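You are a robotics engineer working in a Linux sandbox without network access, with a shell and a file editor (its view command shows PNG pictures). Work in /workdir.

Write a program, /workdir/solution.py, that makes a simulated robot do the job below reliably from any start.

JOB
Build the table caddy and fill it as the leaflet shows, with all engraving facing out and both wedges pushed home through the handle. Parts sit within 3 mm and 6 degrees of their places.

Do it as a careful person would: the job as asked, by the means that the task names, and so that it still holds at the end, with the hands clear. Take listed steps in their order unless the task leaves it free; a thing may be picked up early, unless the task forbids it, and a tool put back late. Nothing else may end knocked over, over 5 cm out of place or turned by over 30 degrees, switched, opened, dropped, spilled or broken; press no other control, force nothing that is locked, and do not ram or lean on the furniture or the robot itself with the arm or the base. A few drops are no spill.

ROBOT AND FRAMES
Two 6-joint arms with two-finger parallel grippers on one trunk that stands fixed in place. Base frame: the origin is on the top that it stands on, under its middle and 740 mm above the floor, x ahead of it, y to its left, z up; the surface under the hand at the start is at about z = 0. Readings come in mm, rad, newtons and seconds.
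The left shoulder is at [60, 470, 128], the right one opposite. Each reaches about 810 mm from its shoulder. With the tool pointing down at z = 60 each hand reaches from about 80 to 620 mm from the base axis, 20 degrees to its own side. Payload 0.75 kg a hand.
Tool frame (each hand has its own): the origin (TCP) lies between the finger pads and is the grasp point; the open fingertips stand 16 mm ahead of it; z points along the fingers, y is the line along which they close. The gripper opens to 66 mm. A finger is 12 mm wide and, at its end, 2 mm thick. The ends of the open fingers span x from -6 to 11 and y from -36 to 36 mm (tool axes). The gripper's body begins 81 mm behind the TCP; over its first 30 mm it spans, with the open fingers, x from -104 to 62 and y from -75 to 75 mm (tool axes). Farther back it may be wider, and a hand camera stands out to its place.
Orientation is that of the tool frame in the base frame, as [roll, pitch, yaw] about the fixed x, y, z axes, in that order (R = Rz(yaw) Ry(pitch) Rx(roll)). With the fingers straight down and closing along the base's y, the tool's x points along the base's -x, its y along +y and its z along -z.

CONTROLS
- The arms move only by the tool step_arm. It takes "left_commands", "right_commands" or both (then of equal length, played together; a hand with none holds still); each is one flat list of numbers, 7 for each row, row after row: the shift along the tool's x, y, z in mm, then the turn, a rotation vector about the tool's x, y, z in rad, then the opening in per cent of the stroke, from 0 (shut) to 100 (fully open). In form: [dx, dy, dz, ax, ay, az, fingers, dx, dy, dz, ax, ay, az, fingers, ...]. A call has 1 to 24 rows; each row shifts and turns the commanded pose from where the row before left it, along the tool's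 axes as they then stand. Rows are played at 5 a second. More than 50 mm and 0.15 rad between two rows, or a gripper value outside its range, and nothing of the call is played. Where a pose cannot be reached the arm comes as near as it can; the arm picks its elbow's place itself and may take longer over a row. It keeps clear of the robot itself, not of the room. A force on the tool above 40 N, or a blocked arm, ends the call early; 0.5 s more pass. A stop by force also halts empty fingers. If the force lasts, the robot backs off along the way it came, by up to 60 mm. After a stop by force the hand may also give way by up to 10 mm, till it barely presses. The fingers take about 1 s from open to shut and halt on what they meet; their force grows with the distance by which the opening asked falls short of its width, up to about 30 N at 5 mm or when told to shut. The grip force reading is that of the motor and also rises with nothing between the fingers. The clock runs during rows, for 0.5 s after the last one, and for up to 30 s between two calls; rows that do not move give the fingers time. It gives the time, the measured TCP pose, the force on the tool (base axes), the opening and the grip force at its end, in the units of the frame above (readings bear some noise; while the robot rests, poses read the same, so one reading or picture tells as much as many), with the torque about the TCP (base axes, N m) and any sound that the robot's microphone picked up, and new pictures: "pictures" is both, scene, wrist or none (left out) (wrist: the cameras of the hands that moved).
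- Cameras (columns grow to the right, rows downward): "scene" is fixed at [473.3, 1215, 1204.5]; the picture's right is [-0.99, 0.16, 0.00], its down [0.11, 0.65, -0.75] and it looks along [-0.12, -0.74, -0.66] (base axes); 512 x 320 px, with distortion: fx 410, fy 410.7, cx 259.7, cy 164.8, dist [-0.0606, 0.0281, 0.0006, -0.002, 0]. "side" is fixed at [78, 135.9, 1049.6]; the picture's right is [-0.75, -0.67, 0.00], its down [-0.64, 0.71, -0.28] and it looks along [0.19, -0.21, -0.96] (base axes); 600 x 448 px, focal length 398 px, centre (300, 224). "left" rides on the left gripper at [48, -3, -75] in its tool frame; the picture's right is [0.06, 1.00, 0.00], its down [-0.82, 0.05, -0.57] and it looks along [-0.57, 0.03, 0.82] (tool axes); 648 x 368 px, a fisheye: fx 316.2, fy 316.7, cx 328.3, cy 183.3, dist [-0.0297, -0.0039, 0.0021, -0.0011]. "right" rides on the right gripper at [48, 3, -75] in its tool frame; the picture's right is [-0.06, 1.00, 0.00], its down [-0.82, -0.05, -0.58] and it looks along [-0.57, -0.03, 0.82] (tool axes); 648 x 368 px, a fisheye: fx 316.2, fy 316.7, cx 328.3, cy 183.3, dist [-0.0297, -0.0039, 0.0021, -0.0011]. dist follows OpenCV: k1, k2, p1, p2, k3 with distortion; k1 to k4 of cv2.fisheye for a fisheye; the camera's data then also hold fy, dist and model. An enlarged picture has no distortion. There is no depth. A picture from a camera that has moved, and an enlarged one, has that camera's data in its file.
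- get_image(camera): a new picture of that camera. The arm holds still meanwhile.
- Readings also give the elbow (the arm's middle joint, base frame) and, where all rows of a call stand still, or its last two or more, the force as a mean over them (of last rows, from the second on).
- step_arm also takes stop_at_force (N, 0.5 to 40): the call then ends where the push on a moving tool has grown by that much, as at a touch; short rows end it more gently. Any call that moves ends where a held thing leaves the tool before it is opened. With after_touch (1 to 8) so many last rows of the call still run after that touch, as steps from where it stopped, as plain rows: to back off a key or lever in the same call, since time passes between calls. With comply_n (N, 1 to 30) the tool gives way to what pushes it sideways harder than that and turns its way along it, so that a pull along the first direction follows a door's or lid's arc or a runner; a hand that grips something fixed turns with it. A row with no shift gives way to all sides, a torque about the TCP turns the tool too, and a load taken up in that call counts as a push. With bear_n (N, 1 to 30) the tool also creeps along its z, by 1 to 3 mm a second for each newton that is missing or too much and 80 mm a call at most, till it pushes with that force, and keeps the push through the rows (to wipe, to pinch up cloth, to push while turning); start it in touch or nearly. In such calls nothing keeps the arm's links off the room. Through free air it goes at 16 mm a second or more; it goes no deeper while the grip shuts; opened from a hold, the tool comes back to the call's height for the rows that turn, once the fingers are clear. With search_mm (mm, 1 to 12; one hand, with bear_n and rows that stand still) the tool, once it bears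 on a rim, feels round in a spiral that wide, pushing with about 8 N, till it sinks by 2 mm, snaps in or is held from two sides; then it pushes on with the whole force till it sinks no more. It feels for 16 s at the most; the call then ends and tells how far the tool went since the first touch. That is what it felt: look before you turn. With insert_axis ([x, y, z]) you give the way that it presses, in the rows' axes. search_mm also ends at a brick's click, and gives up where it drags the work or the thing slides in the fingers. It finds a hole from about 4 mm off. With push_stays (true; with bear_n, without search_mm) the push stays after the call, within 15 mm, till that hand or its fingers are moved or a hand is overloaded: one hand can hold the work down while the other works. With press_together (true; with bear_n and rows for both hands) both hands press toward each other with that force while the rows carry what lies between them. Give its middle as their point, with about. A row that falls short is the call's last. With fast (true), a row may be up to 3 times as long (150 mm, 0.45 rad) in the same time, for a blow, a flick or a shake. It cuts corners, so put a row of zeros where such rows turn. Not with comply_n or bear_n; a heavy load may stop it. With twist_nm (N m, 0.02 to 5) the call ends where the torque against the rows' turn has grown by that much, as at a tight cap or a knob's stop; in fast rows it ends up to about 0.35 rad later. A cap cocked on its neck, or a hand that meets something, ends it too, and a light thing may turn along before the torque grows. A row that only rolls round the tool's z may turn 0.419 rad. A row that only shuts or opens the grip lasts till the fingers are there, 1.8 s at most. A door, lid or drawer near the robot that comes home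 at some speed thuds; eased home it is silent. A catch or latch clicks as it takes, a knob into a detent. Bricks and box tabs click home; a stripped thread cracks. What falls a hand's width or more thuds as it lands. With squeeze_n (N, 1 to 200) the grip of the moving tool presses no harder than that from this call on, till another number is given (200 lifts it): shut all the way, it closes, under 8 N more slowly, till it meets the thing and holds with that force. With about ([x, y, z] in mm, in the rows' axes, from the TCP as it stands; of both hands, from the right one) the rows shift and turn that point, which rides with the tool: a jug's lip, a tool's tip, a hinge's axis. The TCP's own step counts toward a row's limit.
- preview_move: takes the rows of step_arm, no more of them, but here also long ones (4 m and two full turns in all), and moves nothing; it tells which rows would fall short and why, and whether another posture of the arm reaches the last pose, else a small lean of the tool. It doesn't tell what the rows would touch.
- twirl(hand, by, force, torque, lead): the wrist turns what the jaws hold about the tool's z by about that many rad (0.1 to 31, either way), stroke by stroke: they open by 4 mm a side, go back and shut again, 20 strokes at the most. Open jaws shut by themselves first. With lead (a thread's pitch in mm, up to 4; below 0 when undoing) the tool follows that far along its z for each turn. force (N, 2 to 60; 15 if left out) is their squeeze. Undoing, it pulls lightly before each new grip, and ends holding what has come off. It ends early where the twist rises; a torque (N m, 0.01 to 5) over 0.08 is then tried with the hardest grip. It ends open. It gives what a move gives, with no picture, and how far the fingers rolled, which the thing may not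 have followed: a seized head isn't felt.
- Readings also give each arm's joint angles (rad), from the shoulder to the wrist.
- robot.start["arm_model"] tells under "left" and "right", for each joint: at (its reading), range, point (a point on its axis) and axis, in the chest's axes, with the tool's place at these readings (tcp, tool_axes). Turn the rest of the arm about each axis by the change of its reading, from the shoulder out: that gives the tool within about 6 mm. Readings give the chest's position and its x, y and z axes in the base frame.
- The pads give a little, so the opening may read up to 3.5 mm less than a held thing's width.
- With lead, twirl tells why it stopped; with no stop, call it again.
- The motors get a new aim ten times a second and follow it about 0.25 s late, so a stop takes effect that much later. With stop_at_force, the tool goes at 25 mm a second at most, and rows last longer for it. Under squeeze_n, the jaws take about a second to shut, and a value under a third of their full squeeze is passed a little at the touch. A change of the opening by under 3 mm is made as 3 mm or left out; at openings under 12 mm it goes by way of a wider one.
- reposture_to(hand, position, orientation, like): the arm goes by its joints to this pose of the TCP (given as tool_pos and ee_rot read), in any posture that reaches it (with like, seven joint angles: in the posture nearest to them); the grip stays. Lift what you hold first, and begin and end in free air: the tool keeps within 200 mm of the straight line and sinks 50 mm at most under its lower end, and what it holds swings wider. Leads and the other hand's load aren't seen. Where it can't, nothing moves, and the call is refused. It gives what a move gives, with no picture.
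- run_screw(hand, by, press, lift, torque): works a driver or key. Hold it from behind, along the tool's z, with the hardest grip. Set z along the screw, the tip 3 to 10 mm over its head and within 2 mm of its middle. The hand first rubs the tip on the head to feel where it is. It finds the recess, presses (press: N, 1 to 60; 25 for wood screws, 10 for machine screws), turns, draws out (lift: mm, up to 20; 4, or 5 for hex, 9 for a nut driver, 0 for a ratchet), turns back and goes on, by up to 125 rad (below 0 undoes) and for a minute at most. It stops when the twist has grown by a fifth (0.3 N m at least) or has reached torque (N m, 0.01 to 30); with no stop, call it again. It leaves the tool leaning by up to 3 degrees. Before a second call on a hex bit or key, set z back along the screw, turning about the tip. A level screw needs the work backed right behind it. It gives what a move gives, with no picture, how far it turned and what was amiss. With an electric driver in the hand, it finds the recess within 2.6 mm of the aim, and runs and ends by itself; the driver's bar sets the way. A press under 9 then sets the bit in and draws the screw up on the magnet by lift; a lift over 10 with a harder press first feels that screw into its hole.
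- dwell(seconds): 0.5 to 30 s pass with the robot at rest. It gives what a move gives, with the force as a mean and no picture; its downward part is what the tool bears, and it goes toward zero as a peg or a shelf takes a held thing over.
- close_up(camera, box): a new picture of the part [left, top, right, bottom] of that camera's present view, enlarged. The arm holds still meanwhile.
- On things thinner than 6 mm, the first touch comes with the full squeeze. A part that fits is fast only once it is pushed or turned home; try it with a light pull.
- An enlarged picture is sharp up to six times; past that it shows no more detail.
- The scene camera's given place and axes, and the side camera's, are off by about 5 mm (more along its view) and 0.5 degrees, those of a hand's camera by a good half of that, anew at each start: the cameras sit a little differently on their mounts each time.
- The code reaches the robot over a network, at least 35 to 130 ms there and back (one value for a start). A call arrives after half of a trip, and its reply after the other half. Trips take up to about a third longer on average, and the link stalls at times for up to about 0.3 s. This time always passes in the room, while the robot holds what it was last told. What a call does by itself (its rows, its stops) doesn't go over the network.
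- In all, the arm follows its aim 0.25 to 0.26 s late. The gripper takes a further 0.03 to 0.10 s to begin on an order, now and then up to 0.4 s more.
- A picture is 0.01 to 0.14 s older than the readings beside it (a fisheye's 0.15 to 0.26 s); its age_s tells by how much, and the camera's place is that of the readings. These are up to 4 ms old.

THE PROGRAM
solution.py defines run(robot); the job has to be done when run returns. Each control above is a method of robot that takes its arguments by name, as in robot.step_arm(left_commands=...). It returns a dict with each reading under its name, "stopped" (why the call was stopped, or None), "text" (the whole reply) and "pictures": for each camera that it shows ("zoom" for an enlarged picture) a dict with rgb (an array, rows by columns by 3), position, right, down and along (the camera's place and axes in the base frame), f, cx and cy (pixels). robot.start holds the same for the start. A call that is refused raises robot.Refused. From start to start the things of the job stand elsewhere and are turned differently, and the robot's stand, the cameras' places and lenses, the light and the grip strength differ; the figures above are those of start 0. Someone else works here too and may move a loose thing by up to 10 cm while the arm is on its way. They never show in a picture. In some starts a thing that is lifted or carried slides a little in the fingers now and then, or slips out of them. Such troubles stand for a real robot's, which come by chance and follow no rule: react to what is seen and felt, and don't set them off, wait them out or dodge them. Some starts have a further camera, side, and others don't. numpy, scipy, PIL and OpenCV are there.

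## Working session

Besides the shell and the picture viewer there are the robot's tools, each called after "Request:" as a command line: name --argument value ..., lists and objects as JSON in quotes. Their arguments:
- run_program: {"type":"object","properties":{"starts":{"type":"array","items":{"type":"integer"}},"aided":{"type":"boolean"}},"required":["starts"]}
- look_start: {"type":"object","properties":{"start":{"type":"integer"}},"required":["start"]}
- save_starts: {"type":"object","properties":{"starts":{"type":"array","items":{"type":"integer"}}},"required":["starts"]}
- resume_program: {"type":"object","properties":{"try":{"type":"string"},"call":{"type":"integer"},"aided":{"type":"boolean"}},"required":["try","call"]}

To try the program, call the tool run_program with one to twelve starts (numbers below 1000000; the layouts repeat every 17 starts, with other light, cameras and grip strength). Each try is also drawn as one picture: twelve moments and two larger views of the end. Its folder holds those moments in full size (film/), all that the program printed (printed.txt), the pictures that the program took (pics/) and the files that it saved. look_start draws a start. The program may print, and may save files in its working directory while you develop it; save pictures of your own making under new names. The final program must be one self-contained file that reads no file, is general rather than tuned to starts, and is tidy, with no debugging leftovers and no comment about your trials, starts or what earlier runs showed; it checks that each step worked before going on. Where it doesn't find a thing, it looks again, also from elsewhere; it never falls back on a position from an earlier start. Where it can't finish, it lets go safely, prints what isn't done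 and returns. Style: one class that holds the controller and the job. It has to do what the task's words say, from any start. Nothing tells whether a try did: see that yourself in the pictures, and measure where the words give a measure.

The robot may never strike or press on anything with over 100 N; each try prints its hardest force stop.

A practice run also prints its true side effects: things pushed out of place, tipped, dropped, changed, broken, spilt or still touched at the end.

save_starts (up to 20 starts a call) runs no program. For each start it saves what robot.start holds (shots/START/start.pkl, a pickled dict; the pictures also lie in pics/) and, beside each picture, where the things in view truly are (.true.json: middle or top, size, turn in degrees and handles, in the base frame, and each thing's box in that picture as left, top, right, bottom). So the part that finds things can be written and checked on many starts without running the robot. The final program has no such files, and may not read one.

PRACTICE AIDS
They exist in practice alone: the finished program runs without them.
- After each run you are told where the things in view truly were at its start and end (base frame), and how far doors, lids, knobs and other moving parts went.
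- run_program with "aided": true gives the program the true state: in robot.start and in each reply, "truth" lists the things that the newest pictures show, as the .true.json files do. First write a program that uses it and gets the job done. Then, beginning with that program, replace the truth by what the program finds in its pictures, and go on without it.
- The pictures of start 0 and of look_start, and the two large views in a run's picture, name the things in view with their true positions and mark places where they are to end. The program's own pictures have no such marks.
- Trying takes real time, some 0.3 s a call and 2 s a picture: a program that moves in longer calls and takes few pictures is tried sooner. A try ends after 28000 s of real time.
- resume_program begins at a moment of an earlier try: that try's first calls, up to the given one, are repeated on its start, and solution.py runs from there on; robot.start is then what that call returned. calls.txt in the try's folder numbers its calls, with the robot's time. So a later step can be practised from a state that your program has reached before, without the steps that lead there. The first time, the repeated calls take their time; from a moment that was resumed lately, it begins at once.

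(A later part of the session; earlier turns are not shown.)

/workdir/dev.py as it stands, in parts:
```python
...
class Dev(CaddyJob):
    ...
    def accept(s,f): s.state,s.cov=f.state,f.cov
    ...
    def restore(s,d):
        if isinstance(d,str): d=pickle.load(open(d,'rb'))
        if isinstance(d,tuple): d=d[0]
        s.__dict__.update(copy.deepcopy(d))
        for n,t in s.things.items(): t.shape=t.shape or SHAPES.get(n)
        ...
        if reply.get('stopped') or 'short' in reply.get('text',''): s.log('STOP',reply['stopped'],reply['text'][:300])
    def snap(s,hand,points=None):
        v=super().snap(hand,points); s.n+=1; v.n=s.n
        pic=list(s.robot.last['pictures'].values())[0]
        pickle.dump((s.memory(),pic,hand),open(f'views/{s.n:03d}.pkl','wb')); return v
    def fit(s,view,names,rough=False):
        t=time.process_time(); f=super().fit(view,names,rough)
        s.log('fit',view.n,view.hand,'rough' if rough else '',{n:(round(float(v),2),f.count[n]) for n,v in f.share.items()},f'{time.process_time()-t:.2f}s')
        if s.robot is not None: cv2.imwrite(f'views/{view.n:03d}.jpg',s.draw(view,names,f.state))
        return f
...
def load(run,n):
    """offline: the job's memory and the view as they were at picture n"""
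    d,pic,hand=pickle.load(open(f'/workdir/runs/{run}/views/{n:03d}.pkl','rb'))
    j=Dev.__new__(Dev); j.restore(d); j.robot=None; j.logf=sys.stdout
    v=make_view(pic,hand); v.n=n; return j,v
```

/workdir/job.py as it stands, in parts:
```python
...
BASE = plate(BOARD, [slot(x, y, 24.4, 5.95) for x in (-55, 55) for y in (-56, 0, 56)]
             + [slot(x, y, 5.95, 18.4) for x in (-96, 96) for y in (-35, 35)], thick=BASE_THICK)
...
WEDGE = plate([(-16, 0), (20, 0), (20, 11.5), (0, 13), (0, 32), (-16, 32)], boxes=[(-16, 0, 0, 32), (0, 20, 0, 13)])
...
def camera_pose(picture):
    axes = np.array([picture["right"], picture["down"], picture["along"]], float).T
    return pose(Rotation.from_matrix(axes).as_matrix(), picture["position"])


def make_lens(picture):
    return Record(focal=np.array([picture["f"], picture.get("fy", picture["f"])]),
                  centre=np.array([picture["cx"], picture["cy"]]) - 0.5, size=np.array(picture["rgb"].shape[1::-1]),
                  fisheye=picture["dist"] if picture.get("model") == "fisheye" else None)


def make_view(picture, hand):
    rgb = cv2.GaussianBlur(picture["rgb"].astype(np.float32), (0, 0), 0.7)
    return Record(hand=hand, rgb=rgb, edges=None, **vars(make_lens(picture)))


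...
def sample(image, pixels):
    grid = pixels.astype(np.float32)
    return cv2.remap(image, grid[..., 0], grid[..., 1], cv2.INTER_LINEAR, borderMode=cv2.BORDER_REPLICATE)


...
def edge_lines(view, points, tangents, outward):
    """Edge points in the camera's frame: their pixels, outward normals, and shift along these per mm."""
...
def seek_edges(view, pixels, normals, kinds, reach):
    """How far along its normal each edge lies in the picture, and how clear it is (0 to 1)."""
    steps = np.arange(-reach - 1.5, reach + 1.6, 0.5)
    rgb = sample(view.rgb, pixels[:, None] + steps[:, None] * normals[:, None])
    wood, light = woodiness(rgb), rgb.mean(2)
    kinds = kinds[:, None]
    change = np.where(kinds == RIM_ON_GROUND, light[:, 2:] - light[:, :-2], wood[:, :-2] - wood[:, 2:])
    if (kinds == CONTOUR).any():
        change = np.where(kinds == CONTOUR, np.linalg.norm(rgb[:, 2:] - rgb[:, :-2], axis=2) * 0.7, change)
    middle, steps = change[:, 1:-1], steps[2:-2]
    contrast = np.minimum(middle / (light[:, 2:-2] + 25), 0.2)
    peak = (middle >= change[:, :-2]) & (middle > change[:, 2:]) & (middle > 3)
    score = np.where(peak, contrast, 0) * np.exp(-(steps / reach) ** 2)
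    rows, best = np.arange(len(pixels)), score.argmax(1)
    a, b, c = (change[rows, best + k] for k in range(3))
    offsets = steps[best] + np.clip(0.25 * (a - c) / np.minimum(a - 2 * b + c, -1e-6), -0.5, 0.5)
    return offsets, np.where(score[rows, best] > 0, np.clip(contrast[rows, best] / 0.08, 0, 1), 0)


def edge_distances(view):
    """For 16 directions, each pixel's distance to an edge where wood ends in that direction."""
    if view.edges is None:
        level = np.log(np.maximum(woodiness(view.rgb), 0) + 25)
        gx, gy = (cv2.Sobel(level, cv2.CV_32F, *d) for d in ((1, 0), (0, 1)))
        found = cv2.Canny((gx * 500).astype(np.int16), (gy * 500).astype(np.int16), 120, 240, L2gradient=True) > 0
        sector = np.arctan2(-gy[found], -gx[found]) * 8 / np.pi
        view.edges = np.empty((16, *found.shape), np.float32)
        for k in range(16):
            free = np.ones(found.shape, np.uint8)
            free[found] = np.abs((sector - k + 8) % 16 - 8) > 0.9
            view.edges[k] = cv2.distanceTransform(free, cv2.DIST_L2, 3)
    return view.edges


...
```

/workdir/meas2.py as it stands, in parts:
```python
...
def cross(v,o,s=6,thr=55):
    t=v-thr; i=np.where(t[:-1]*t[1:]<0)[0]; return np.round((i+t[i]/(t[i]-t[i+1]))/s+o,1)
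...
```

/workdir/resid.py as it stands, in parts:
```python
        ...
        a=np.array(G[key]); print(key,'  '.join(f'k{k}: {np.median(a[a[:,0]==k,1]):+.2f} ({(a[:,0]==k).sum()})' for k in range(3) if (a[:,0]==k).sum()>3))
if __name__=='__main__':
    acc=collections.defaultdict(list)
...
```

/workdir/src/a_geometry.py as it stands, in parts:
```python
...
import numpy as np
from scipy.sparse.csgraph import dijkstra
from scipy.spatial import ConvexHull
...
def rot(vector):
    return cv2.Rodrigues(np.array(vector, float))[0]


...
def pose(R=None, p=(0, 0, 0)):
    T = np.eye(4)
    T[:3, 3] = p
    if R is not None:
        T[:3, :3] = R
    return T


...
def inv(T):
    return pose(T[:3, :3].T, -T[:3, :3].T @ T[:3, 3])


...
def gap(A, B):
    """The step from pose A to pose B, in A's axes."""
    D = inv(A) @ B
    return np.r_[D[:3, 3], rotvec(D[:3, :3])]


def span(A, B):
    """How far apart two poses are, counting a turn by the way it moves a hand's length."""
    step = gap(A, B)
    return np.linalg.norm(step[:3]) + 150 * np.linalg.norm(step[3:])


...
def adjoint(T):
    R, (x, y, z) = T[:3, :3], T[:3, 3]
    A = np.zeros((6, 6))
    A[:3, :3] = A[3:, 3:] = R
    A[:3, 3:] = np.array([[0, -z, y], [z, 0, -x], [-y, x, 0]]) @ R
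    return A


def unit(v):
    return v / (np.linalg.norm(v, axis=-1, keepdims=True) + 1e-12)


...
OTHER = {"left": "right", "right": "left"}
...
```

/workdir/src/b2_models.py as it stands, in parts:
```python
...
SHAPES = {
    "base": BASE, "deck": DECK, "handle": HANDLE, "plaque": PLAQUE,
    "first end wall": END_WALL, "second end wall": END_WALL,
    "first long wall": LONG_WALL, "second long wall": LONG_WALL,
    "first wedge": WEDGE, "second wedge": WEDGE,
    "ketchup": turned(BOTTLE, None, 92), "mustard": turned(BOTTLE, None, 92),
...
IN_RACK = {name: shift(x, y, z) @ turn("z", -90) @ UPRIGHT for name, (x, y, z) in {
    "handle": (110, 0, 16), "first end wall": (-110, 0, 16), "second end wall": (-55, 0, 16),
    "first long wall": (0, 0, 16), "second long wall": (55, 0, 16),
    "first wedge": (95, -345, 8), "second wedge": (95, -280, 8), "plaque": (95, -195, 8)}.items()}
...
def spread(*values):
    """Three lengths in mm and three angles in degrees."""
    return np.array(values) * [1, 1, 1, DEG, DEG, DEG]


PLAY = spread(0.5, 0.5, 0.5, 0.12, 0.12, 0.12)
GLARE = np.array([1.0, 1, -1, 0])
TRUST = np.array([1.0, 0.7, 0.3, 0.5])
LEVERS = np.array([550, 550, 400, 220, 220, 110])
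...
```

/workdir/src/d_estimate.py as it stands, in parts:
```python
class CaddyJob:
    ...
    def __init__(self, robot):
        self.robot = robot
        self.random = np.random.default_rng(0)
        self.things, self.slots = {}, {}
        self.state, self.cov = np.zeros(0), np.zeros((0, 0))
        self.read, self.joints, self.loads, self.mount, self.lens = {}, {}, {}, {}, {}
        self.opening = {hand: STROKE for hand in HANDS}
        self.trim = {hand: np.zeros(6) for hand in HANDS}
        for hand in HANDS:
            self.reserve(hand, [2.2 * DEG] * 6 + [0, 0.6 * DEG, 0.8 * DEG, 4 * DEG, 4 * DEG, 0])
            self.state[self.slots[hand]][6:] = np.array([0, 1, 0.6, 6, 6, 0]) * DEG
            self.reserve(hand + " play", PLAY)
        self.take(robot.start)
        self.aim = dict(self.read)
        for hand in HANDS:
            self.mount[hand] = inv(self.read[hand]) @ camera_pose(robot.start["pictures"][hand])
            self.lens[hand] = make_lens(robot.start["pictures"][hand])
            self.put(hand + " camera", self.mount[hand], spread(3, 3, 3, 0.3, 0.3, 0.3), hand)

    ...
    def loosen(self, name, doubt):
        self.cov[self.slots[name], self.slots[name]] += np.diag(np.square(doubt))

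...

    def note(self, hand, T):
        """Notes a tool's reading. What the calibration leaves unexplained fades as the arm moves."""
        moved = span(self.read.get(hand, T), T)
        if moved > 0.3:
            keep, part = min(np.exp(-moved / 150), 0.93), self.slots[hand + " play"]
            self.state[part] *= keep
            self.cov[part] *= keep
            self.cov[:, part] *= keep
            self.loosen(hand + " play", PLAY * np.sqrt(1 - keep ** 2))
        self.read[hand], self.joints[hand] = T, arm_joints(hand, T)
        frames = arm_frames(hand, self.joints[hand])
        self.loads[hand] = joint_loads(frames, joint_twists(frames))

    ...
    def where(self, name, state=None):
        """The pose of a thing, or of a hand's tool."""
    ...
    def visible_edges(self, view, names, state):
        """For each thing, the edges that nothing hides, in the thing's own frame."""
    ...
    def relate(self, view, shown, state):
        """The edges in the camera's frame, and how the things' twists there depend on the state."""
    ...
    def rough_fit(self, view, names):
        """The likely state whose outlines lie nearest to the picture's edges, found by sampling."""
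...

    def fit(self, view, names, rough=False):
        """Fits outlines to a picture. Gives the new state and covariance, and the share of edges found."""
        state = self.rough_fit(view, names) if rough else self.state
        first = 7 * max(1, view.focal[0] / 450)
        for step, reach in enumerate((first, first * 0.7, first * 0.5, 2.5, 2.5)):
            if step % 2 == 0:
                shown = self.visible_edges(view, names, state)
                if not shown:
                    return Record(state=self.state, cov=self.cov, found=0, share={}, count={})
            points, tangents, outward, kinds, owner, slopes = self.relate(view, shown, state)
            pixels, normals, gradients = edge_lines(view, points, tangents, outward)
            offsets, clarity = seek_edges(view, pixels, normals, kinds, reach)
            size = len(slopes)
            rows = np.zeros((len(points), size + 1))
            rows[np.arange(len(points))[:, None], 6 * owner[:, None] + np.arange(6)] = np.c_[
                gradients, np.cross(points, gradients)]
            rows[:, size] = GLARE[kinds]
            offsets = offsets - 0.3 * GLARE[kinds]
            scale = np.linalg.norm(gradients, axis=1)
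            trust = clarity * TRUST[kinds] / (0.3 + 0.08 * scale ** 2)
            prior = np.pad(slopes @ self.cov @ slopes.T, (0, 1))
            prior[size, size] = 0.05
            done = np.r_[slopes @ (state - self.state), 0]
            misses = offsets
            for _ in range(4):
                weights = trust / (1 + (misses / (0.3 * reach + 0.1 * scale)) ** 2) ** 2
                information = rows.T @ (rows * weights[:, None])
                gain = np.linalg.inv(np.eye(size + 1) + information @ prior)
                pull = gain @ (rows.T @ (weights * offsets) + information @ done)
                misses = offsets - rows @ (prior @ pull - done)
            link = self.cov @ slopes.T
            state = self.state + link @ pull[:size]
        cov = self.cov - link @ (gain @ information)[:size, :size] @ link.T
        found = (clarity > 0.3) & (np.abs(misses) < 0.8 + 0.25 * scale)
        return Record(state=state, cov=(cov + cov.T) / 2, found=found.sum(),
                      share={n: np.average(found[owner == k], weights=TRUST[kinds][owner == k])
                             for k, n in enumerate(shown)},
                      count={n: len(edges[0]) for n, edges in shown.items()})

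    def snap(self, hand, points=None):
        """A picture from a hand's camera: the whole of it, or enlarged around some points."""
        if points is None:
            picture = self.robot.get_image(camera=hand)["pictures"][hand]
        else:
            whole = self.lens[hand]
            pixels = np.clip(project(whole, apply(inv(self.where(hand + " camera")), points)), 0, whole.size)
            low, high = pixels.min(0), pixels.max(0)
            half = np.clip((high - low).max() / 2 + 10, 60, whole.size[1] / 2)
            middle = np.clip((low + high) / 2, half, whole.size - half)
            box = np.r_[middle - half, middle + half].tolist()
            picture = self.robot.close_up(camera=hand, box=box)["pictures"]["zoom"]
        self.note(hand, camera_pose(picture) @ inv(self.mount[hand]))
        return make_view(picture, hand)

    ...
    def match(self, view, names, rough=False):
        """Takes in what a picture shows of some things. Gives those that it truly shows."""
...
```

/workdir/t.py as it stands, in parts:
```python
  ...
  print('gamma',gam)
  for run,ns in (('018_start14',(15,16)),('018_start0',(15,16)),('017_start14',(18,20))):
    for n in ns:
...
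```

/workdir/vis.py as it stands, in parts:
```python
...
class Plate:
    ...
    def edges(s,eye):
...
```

```bash
cd /workdir; python3 - <<'E'
p='/workdir/src/c_pictures.py'
s=open(p).read()
s=s.replace('''    rgb = cv2.GaussianBlur(picture["rgb"].astype(np.float32), (0, 0), 0.7)
    return Record(hand=hand, rgb=rgb, edges=None, **vars(make_lens(picture)))''','''    rgb = picture["rgb"].astype(np.float32)
    rgb, linear = (cv2.GaussianBlur(image, (0, 0), 0.7) for image in (rgb, (rgb / 255) ** 2.2))
    return Record(hand=hand, rgb=rgb, linear=linear, edges=None, **vars(make_lens(picture)))''')
s=s.replace('''    a, b, c = (change[rows, best + k] for k in range(3))
    offsets = steps[best] + np.clip(0.25 * (a - c) / np.minimum(a - 2 * b + c, -1e-6), -0.5, 0.5)
    return offsets,''','''    offsets, fine = steps[best], np.arange(-2.5, 2.6, 0.5)
    for _ in range(2):
        linear = sample(view.linear, pixels[:, None] + (offsets[:, None] + fine)[..., None] * normals[:, None])
        rise = np.einsum("nkc,nc->nk", linear[:, 2:] - linear[:, :-2], linear[:, -2] - linear[:, 1])
        weights = np.maximum(rise, 0) ** 2 + 1e-20
        offsets = offsets + weights @ fine[1:-1] / weights.sum(1)
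    return offsets,''')
open(p,'w').write(s)
p='/workdir/src/d_estimate.py'
s=open(p).read()
a=s.index("    def fit(self"); b=s.index("    def snap(")
s=s[:a]+'''    def fit(self, view, names, rough=False):
        """Fits outlines to a picture. Gives the new state and covariance, and the share of edges found."""
        state = self.rough_fit(view, names) if rough else self.state
        first, slack = 7 * max(1, view.focal[0] / 450), {}
        for step, reach in enumerate((first, first * 0.7, first * 0.5, 2.5, 2.5)):
            if step % 2 == 0:
                shown = self.visible_edges(view, names, state)
                if not shown:
                    return Record(state=self.state, cov=self.cov, found=0, share={}, count={})
            points, tangents, outward, kinds, owner, slopes = self.relate(view, shown, state)
            extra = np.array([slack.get(name, np.zeros(6)) for name in shown])
            points = points + extra[owner, :3] + np.cross(extra[owner, 3:], points)
            pixels, normals, gradients = edge_lines(view, points, tangents, outward)
            offsets, clarity = seek_edges(view, pixels, normals, kinds, reach)
            rows = np.zeros((len(points), len(slopes)))
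            rows[np.arange(len(points))[:, None], 6 * owner[:, None] + np.arange(6)] = np.c_[
                gradients, np.cross(points, gradients)]
            scale = np.linalg.norm(gradients, axis=1)
            trust = clarity * TRUST[kinds] / (0.3 + 0.08 * scale ** 2)
            noise = block_diag(*(sight_noise(points[owner == k].mean(0)) for k in range(len(shown))))
            link = self.cov @ slopes.T
            prior, done, misses = slopes @ link + noise, slopes @ (state - self.state) + extra.ravel(), offsets
            for _ in range(4):
                weights = trust / (1 + (misses / (0.3 * reach + 0.1 * scale)) ** 2) ** 2
                information = rows.T @ (rows * weights[:, None])
                gain = np.linalg.inv(np.eye(len(slopes)) + information @ prior)
                pull = gain @ (rows.T @ (weights * offsets) + information @ done)
                misses = offsets - rows @ (prior @ pull - done)
            state, slack = self.state + link @ pull, dict(zip(shown, (noise @ pull).reshape(-1, 6)))
        cov = self.cov - link @ gain @ information @ link.T
        found = (clarity > 0.3) & (np.abs(misses) < 0.8 + 0.25 * scale)
        return Record(state=state, cov=(cov + cov.T) / 2, found=found.sum(),
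                      share={n: np.average(found[owner == k], weights=TRUST[kinds][owner == k])
                             for k, n in enumerate(shown)},
                      count={n: len(edges[0]) for n, edges in shown.items()})

'''+s[b:]
s=s.replace('''    def note(self, hand, T):
        """Notes a tool's reading. What the calibration leaves unexplained fades as the arm moves."""
        moved = span(self.read.get(hand, T), T)
        if moved > 0.3:
            keep, part = min(np.exp(-moved / 150), 0.93), self.slots[hand + " play"]
''','''    def note(self, hand, T, least=40.0):
        """Notes a tool's reading. What the calibration leaves unexplained fades as the arm moves."""
        moved = span(self.anchor.setdefault(hand, T), T)
        if moved > least:
            keep, part, self.anchor[hand] = min(np.exp(-moved / 200), 0.97), self.slots[hand + " play"], T
''')
s=s.replace("self.read, self.joints, self.loads, self.mount, self.lens = {}, {}, {}, {}, {}","self.read, self.anchor, self.joints, self.loads, self.mount, self.lens = {}, {}, {}, {}, {}, {}")
s=s.replace("        self.note(hand, camera_pose(picture) @ inv(self.mount[hand]))\n","        self.note(hand, camera_pose(picture) @ inv(self.mount[hand]), 0.4)\n        self.note(OTHER[hand], self.read[OTHER[hand]], 0.4)\n")
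open(p,'w').write(s)
p='/workdir/src/c_pictures.py'
s=open(p).read()
s=s.replace("def edge_distances(",'''def sight_noise(middle):
    """The covariance of the error that one picture makes in a thing's twist: most of it is in depth."""
    sight = unit(middle)
    frame = adjoint(pose(rot(np.cross((0, 0, 1), sight)), middle))
    return frame @ np.diag(SIGHT ** 2) @ frame.T


def edge_distances(''')
open(p,'w').write(s)
p='/workdir/src/b2_models.py'
s=open(p).read()
s=s.replace("GLARE = np.array([1.0, 1, -1, 0])\n","SIGHT = spread(0.06, 0.06, 0.8, 0.25, 0.25, 0.04)\n")
open(p,'w').write(s)
p='/workdir/src/a_geometry.py'
s=open(p).read()
s=s.replace("from scipy.sparse","from scipy.linalg import block_diag\nfrom scipy.sparse")
open(p,'w').write(s)
p='/workdir/dev.py'
s=open(p).read()
s=s.replace("s.__dict__.update(copy.deepcopy(d))","s.anchor={}; s.__dict__.update(copy.deepcopy(d))")
open(p,'w').write(s)
E
python3 build.py; cat > ba.py <<'E'
# bundle adjustment of plate outlines. groups: lists of (run,n) in which the things stand still
from dev import *
import job as J, collections
def key(shape,p,n):
    x,y,nx,ny=p[0],p[1],n[0],n[1]
    if shape is not WEDGE and x<0: x,nx=-x,-nx
    if shape is BASE and y<0: y,ny=-y,-ny
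    if abs(nx)>.9999: return ('x',round(float(x),2),int(np.sign(nx)))
    if abs(ny)>.9999: return ('y',round(float(y),2),int(np.sign(ny)))
    return ('arc',int(x//25*25),int(y//25*25),int(np.round(np.arctan2(ny,nx)/(np.pi/2)))%4)
NAME={id(v):k for k,v in vars(J).items() if k.isupper()}
def ba(groups,names,show=None):
    idx={}; rowsA=[]; 
    def col(k,n=1):
        if k not in idx: idx[k]=(sum(v[1] for v in idx.values()),n)
        return idx[k][0]
    data=[]
    for gi,g in enumerate(groups):
        ref={}
        for run,n in g:
            j,v=load(run,n); j.log=lambda *a:None
            seen=j.match(v,names,True)
            for m in seen: j.loosen(m,spread(1,1,1,.5,.5,.5))
            f=j.fit(v,list(seen)); j.accept(f); seen=[m for m in f.share if f.share[m]>.7 and f.count[m]>40]
            if not seen: continue
            shown=j.visible_edges(v,seen,j.state); cam=j.where(v.hand+' camera')
            pts,tan,out,kinds,owner,sl=j.relate(v,shown,j.state); px,nr,gr=edge_lines(v,pts,tan,out); o,c=seek_edges(v,px,nr,kinds,3.5)
            for k,(m,(P,T,N,K)) in enumerate(shown.items()):
                s=owner==k; sh=SHAPES[m]; W=j.where(m); ref.setdefault(m,W); D=inv(cam)@W
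                d0=gap(ref[m],W); gl=gr[s]@D[:3,:3]; gc=gr[s]
                Jt=np.c_[gl,np.cross(P,gl)]; Jc=np.c_[gc,np.cross(pts[s],gc)]
                for i in np.flatnonzero(c[s]>.6):
                    e=[(col(('T',gi,m),6)+a,Jt[i,a]) for a in range(6)]+[(col(('C',run,n),6)+a,Jc[i,a]) for a in range(6)]
                    if abs(N[i,2])<.1: e.append((col((NAME[id(sh)],key(sh,P[i],N[i]))),gl[i]@N[i]))
                    e.append((col((NAME[id(sh)],('thick',))),gl[i,2]*np.sign(P[i,2])/2))
                    e.append((col(('bias',int(K[i]))),1.0))
                    data.append((e,o[s][i]+Jt[i]@d0,TRUST[K[i]]))
    n=sum(v[1] for v in idx.values())
    import scipy.sparse as sp
    A=sp.csr_matrix(([v for e,_,_ in data for _,v in e],([i for i,(e,_,_) in enumerate(data) for _ in e],[c for e,_,_ in data for c,_ in e])),shape=(len(data),n))
    b=np.array([d[1] for d in data]); t=np.array([d[2] for d in data]); pr=np.zeros(n)
    for k,(i,m) in idx.items():
        pr[i:i+m]=1/spread(10,10,10,3,3,3)**2 if k[0]=='T' else 1/spread(3,3,3,1,1,1)**2 if k[0]=='C' else 1/0.3**2
        if k in (('BASE',('x',106.0,1)),('BASE',('y',66.0,1)),('DECK',('x',106.0,1))) or k[1]==('y',50.0,1): pr[i]=1e6
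    w=t/0.3**2/4
    for it in range(10):
        H=(A.T@sp.diags(w)@A).toarray()+np.diag(pr); x=np.linalg.solve(H,A.T@(w*b)); r=b-A@x; w=t/0.3**2/4/(1+(r/max(.4,1.5-.3*it))**2)**2
    sd=np.sqrt(np.diag(np.linalg.inv(H))); print('median residual',np.median(abs(r)),len(r))
    cnt=np.asarray((A!=0).sum(0))[0]
    for k in sorted((k for k in idx if k[0] not in 'TC'),key=str):
        i=idx[k][0]
        if (show is None or k[0] in show+['bias']) and cnt[i]>10: print(k,f'{x[i]:+.2f} +-{sd[i]:.2f} n{cnt[i]}', f'-> {k[1][1]+k[1][2]*x[i]:.2f}' if k[0]!='bias' and k[1][0] in 'xy' else '')
if __name__=='__main__':
    G=[[('018_start14',15),('018_start14',16)],[('018_start0',15),('018_start0',16)],[('017_start14',18),('017_start14',20)]]
    G+=[[(r,n) for n in range(1,12)] for r in ('018_start14','018_start0','015_start14')]
    ba(G,['base','deck']+list(IN_RACK))
E
python3 ba.py
```

```text
median residual 0.05677926866954408 29577
('BASE', ('arc', 100, 50, 0)) -0.02 +-0.02 n267 
('BASE', ('arc', 100, 50, 1)) -0.02 +-0.02 n286 
('BASE', ('thick',)) +1.24 +-0.06 n14712 
('BASE', ('x', 106.0, 1)) +0.00 +-0.00 n2543 -> 106.00
('BASE', ('x', 42.8, 1)) -0.07 +-0.02 n363 -> 42.73
('BASE', ('x', 67.2, -1)) -0.06 +-0.02 n387 -> 67.26
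('BASE', ('x', 93.03, 1)) +0.06 +-0.01 n778 -> 93.09
('BASE', ('x', 98.97, -1)) +0.07 +-0.02 n857 -> 98.90
('BASE', ('y', 2.98, -1)) +0.06 +-0.01 n1235 -> 2.92
('BASE', ('y', 25.8, 1)) -0.07 +-0.02 n231 -> 25.73
('BASE', ('y', 44.2, -1)) -0.05 +-0.03 n212 -> 44.25
('BASE', ('y', 53.02, 1)) +0.05 +-0.01 n1100 -> 53.07
('BASE', ('y', 58.98, -1)) +0.07 +-0.01 n1249 -> 58.91
('BASE', ('y', 66.0, 1)) +0.00 +-0.00 n5204 -> 66.00
('DECK', ('arc', 0, 25, 2)) +0.03 +-0.08 n82 
('DECK', ('arc', 0, 25, 3)) +0.03 +-0.12 n18 
('DECK', ('arc', 0, 50, 3)) +0.06 +-0.10 n23 
('DECK', ('arc', 100, -75, 0)) -0.01 +-0.09 n82 
('DECK', ('arc', 100, -75, 3)) -0.05 +-0.08 n79 
('DECK', ('arc', 100, 50, 0)) -0.11 +-0.08 n75 
('DECK', ('arc', 100, 50, 1)) -0.18 +-0.09 n63 
('DECK', ('arc', 25, -25, 0)) -0.04 +-0.07 n60 
('DECK', ('arc', 25, -50, 0)) -0.01 +-0.06 n104 
('DECK', ('arc', 25, 0, 0)) -0.02 +-0.08 n70 
('DECK', ('arc', 25, 25, 0)) -0.04 +-0.06 n136 
('DECK', ('arc', 50, -25, 0)) -0.06 +-0.09 n51 
('DECK', ('arc', 50, -25, 3)) -0.08 +-0.06 n163 
('DECK', ('arc', 50, -50, 0)) -0.01 +-0.09 n34 
('DECK', ('arc', 50, -50, 1)) +0.01 +-0.06 n130 
('DECK', ('arc', 50, 0, 0)) -0.05 +-0.12 n20 
('DECK', ('arc', 50, 0, 1)) -0.03 +-0.07 n89 
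('DECK', ('arc', 50, 25, 0)) -0.02 +-0.12 n26 
('DECK', ('arc', 50, 25, 3)) -0.01 +-0.08 n100 
('DECK', ('arc', 50, 50, 3)) +0.01 +-0.10 n36 
('DECK', ('arc', 75, -25, 2)) -0.12 +-0.06 n101 
('DECK', ('arc', 75, -25, 3)) -0.09 +-0.11 n24 
('DECK', ('arc', 75, -50, 1)) -0.03 +-0.09 n34 
('DECK', ('arc', 75, -50, 2)) -0.07 +-0.05 n136 
('DECK', ('arc', 75, 0, 1)) -0.04 +-0.09 n53 
('DECK', ('arc', 75, 0, 2)) -0.08 +-0.07 n80 
('DECK', ('arc', 75, 25, 2)) -0.05 +-0.06 n139 
('DECK', ('arc', 75, 25, 3)) -0.03 +-0.09 n51 
('DECK', ('thick',)) -0.02 +-0.06 n6232 
('DECK', ('x', 106.0, 1)) -0.00 +-0.00 n1352 -> 106.00
('DECK', ('x', 28.25, -1)) +0.01 +-0.12 n21 -> 28.24
('DECK', ('x', 50.2, -1)) -0.17 +-0.09 n36 -> 50.37
('DECK', ('x', 92.85, 1)) +0.14 +-0.04 n193 -> 92.99
('DECK', ('x', 99.15, -1)) +0.11 +-0.05 n227 -> 99.04
('DECK', ('y', -27.65, -1)) +0.01 +-0.08 n43 -> -27.66
('DECK', ('y', -3.2, 1)) +0.12 +-0.08 n84 -> -3.08
('DECK', ('y', -42.35, 1)) +0.12 +-0.09 n38 -> -42.23
('DECK', ('y', -43.65, -1)) +0.08 +-0.06 n168 -> -43.73
('DECK', ('y', -66.0, -1)) -0.06 +-0.05 n841 -> -65.94
('DECK', ('y', 27.65, 1)) +0.08 +-0.10 n35 -> 27.73
('DECK', ('y', 3.2, -1)) +0.05 +-0.06 n382 -> 3.15
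('DECK', ('y', 42.35, -1)) +0.08 +-0.09 n47 -> 42.27
('DECK', ('y', 66.0, 1)) -0.14 +-0.06 n691 -> 65.86
('END_WALL', ('thick',)) -0.13 +-0.04 n1669 
('END_WALL', ('x', 28.0, -1)) +0.02 +-0.21 n27 -> 27.98
('END_WALL', ('x', 42.0, 1)) -0.04 +-0.21 n26 -> 41.96
('END_WALL', ('x', 58.85, 1)) +0.08 +-0.15 n419 -> 58.93
('END_WALL', ('y', 50.0, 1)) +0.00 +-0.00 n850 -> 50.00
('HANDLE', ('arc', 25, 100, 0)) +0.15 +-0.05 n56 
('HANDLE', ('arc', 25, 100, 1)) +0.00 +-0.07 n60 
('HANDLE', ('arc', 25, 100, 2)) +0.48 +-0.09 n13 
('HANDLE', ('arc', 25, 100, 3)) +0.61 +-0.15 n22 
('HANDLE', ('arc', 25, 75, 1)) -0.93 +-0.05 n85 
('HANDLE', ('arc', 25, 75, 2)) -0.15 +-0.07 n92 
('HANDLE', ('thick',)) -0.14 +-0.05 n3130 
('HANDLE', ('x', 20.85, 1)) +0.03 +-0.04 n133 -> 20.88
('HANDLE', ('x', 27.15, -1)) +0.19 +-0.04 n137 -> 26.96
('HANDLE', ('x', 50.0, 1)) -0.16 +-0.02 n582 -> 49.84
('HANDLE', ('x', 92.6, 1)) -0.19 +-0.03 n492 -> 92.41
('HANDLE', ('y', 0.0, -1)) -0.38 +-0.12 n25 -> 0.38
('HANDLE', ('y', 108.6, -1)) +1.30 +-0.07 n77 -> 107.30
('HANDLE', ('y', 50.0, 1)) +0.00 +-0.00 n799 -> 50.00
('HANDLE', ('y', 55.05, 1)) -0.25 +-0.05 n56 -> 54.80
('HANDLE', ('y', 69.15, -1)) +0.76 +-0.07 n40 -> 68.39
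('HANDLE', ('y', 85.0, 1)) -0.74 +-0.03 n461 -> 84.26
('LONG_WALL', ('thick',)) -0.04 +-0.04 n3346 
('LONG_WALL', ('x', 92.6, 1)) -0.13 +-0.05 n845 -> 92.47
('LONG_WALL', ('y', 0.0, -1)) -0.31 +-0.15 n23 -> 0.31
('LONG_WALL', ('y', 50.0, 1)) -0.00 +-0.00 n2478 -> 50.00
('PLAQUE', ('arc', 0, 100, 1)) -0.06 +-0.24 n18 
('PLAQUE', ('arc', 25, 100, 0)) -0.04 +-0.25 n18 
('PLAQUE', ('thick',)) -0.01 +-0.10 n488 
('PLAQUE', ('x', 27.5, 1)) +0.05 +-0.23 n339 -> 27.55
('PLAQUE', ('y', 112.0, 1)) +0.09 +-0.24 n107 -> 112.09
('bias', 0) +0.05 +-0.02 n8335 
('bias', 1) +0.05 +-0.02 n14168 
('bias', 2) -0.05 +-0.05 n7074 
```

```bash
cd /workdir && ls && wc -l src/*.py
```

```text
__pycache__
aid.py
ba.py
build.py
cal1.py
cal2.py
dev.py
dump.py
job.py
kin.py
meas1.py
meas2.py
meas3.py
mont.py
ortho.py
pics
plot.py
raw.py
resid.py
runs
shots
solution.py
src
start0
t.py
tab2.py
tools_cmp.py
tools_tab.py
v
vis.py
xlib.py
  212 src/a_geometry.py
   84 src/b2_models.py
  110 src/b_shapes.py
  110 src/c_pictures.py
  253 src/d_estimate.py
  216 src/e_motion.py
   95 src/f_handling.py
    3 src/z_run.py
 1083 total
```

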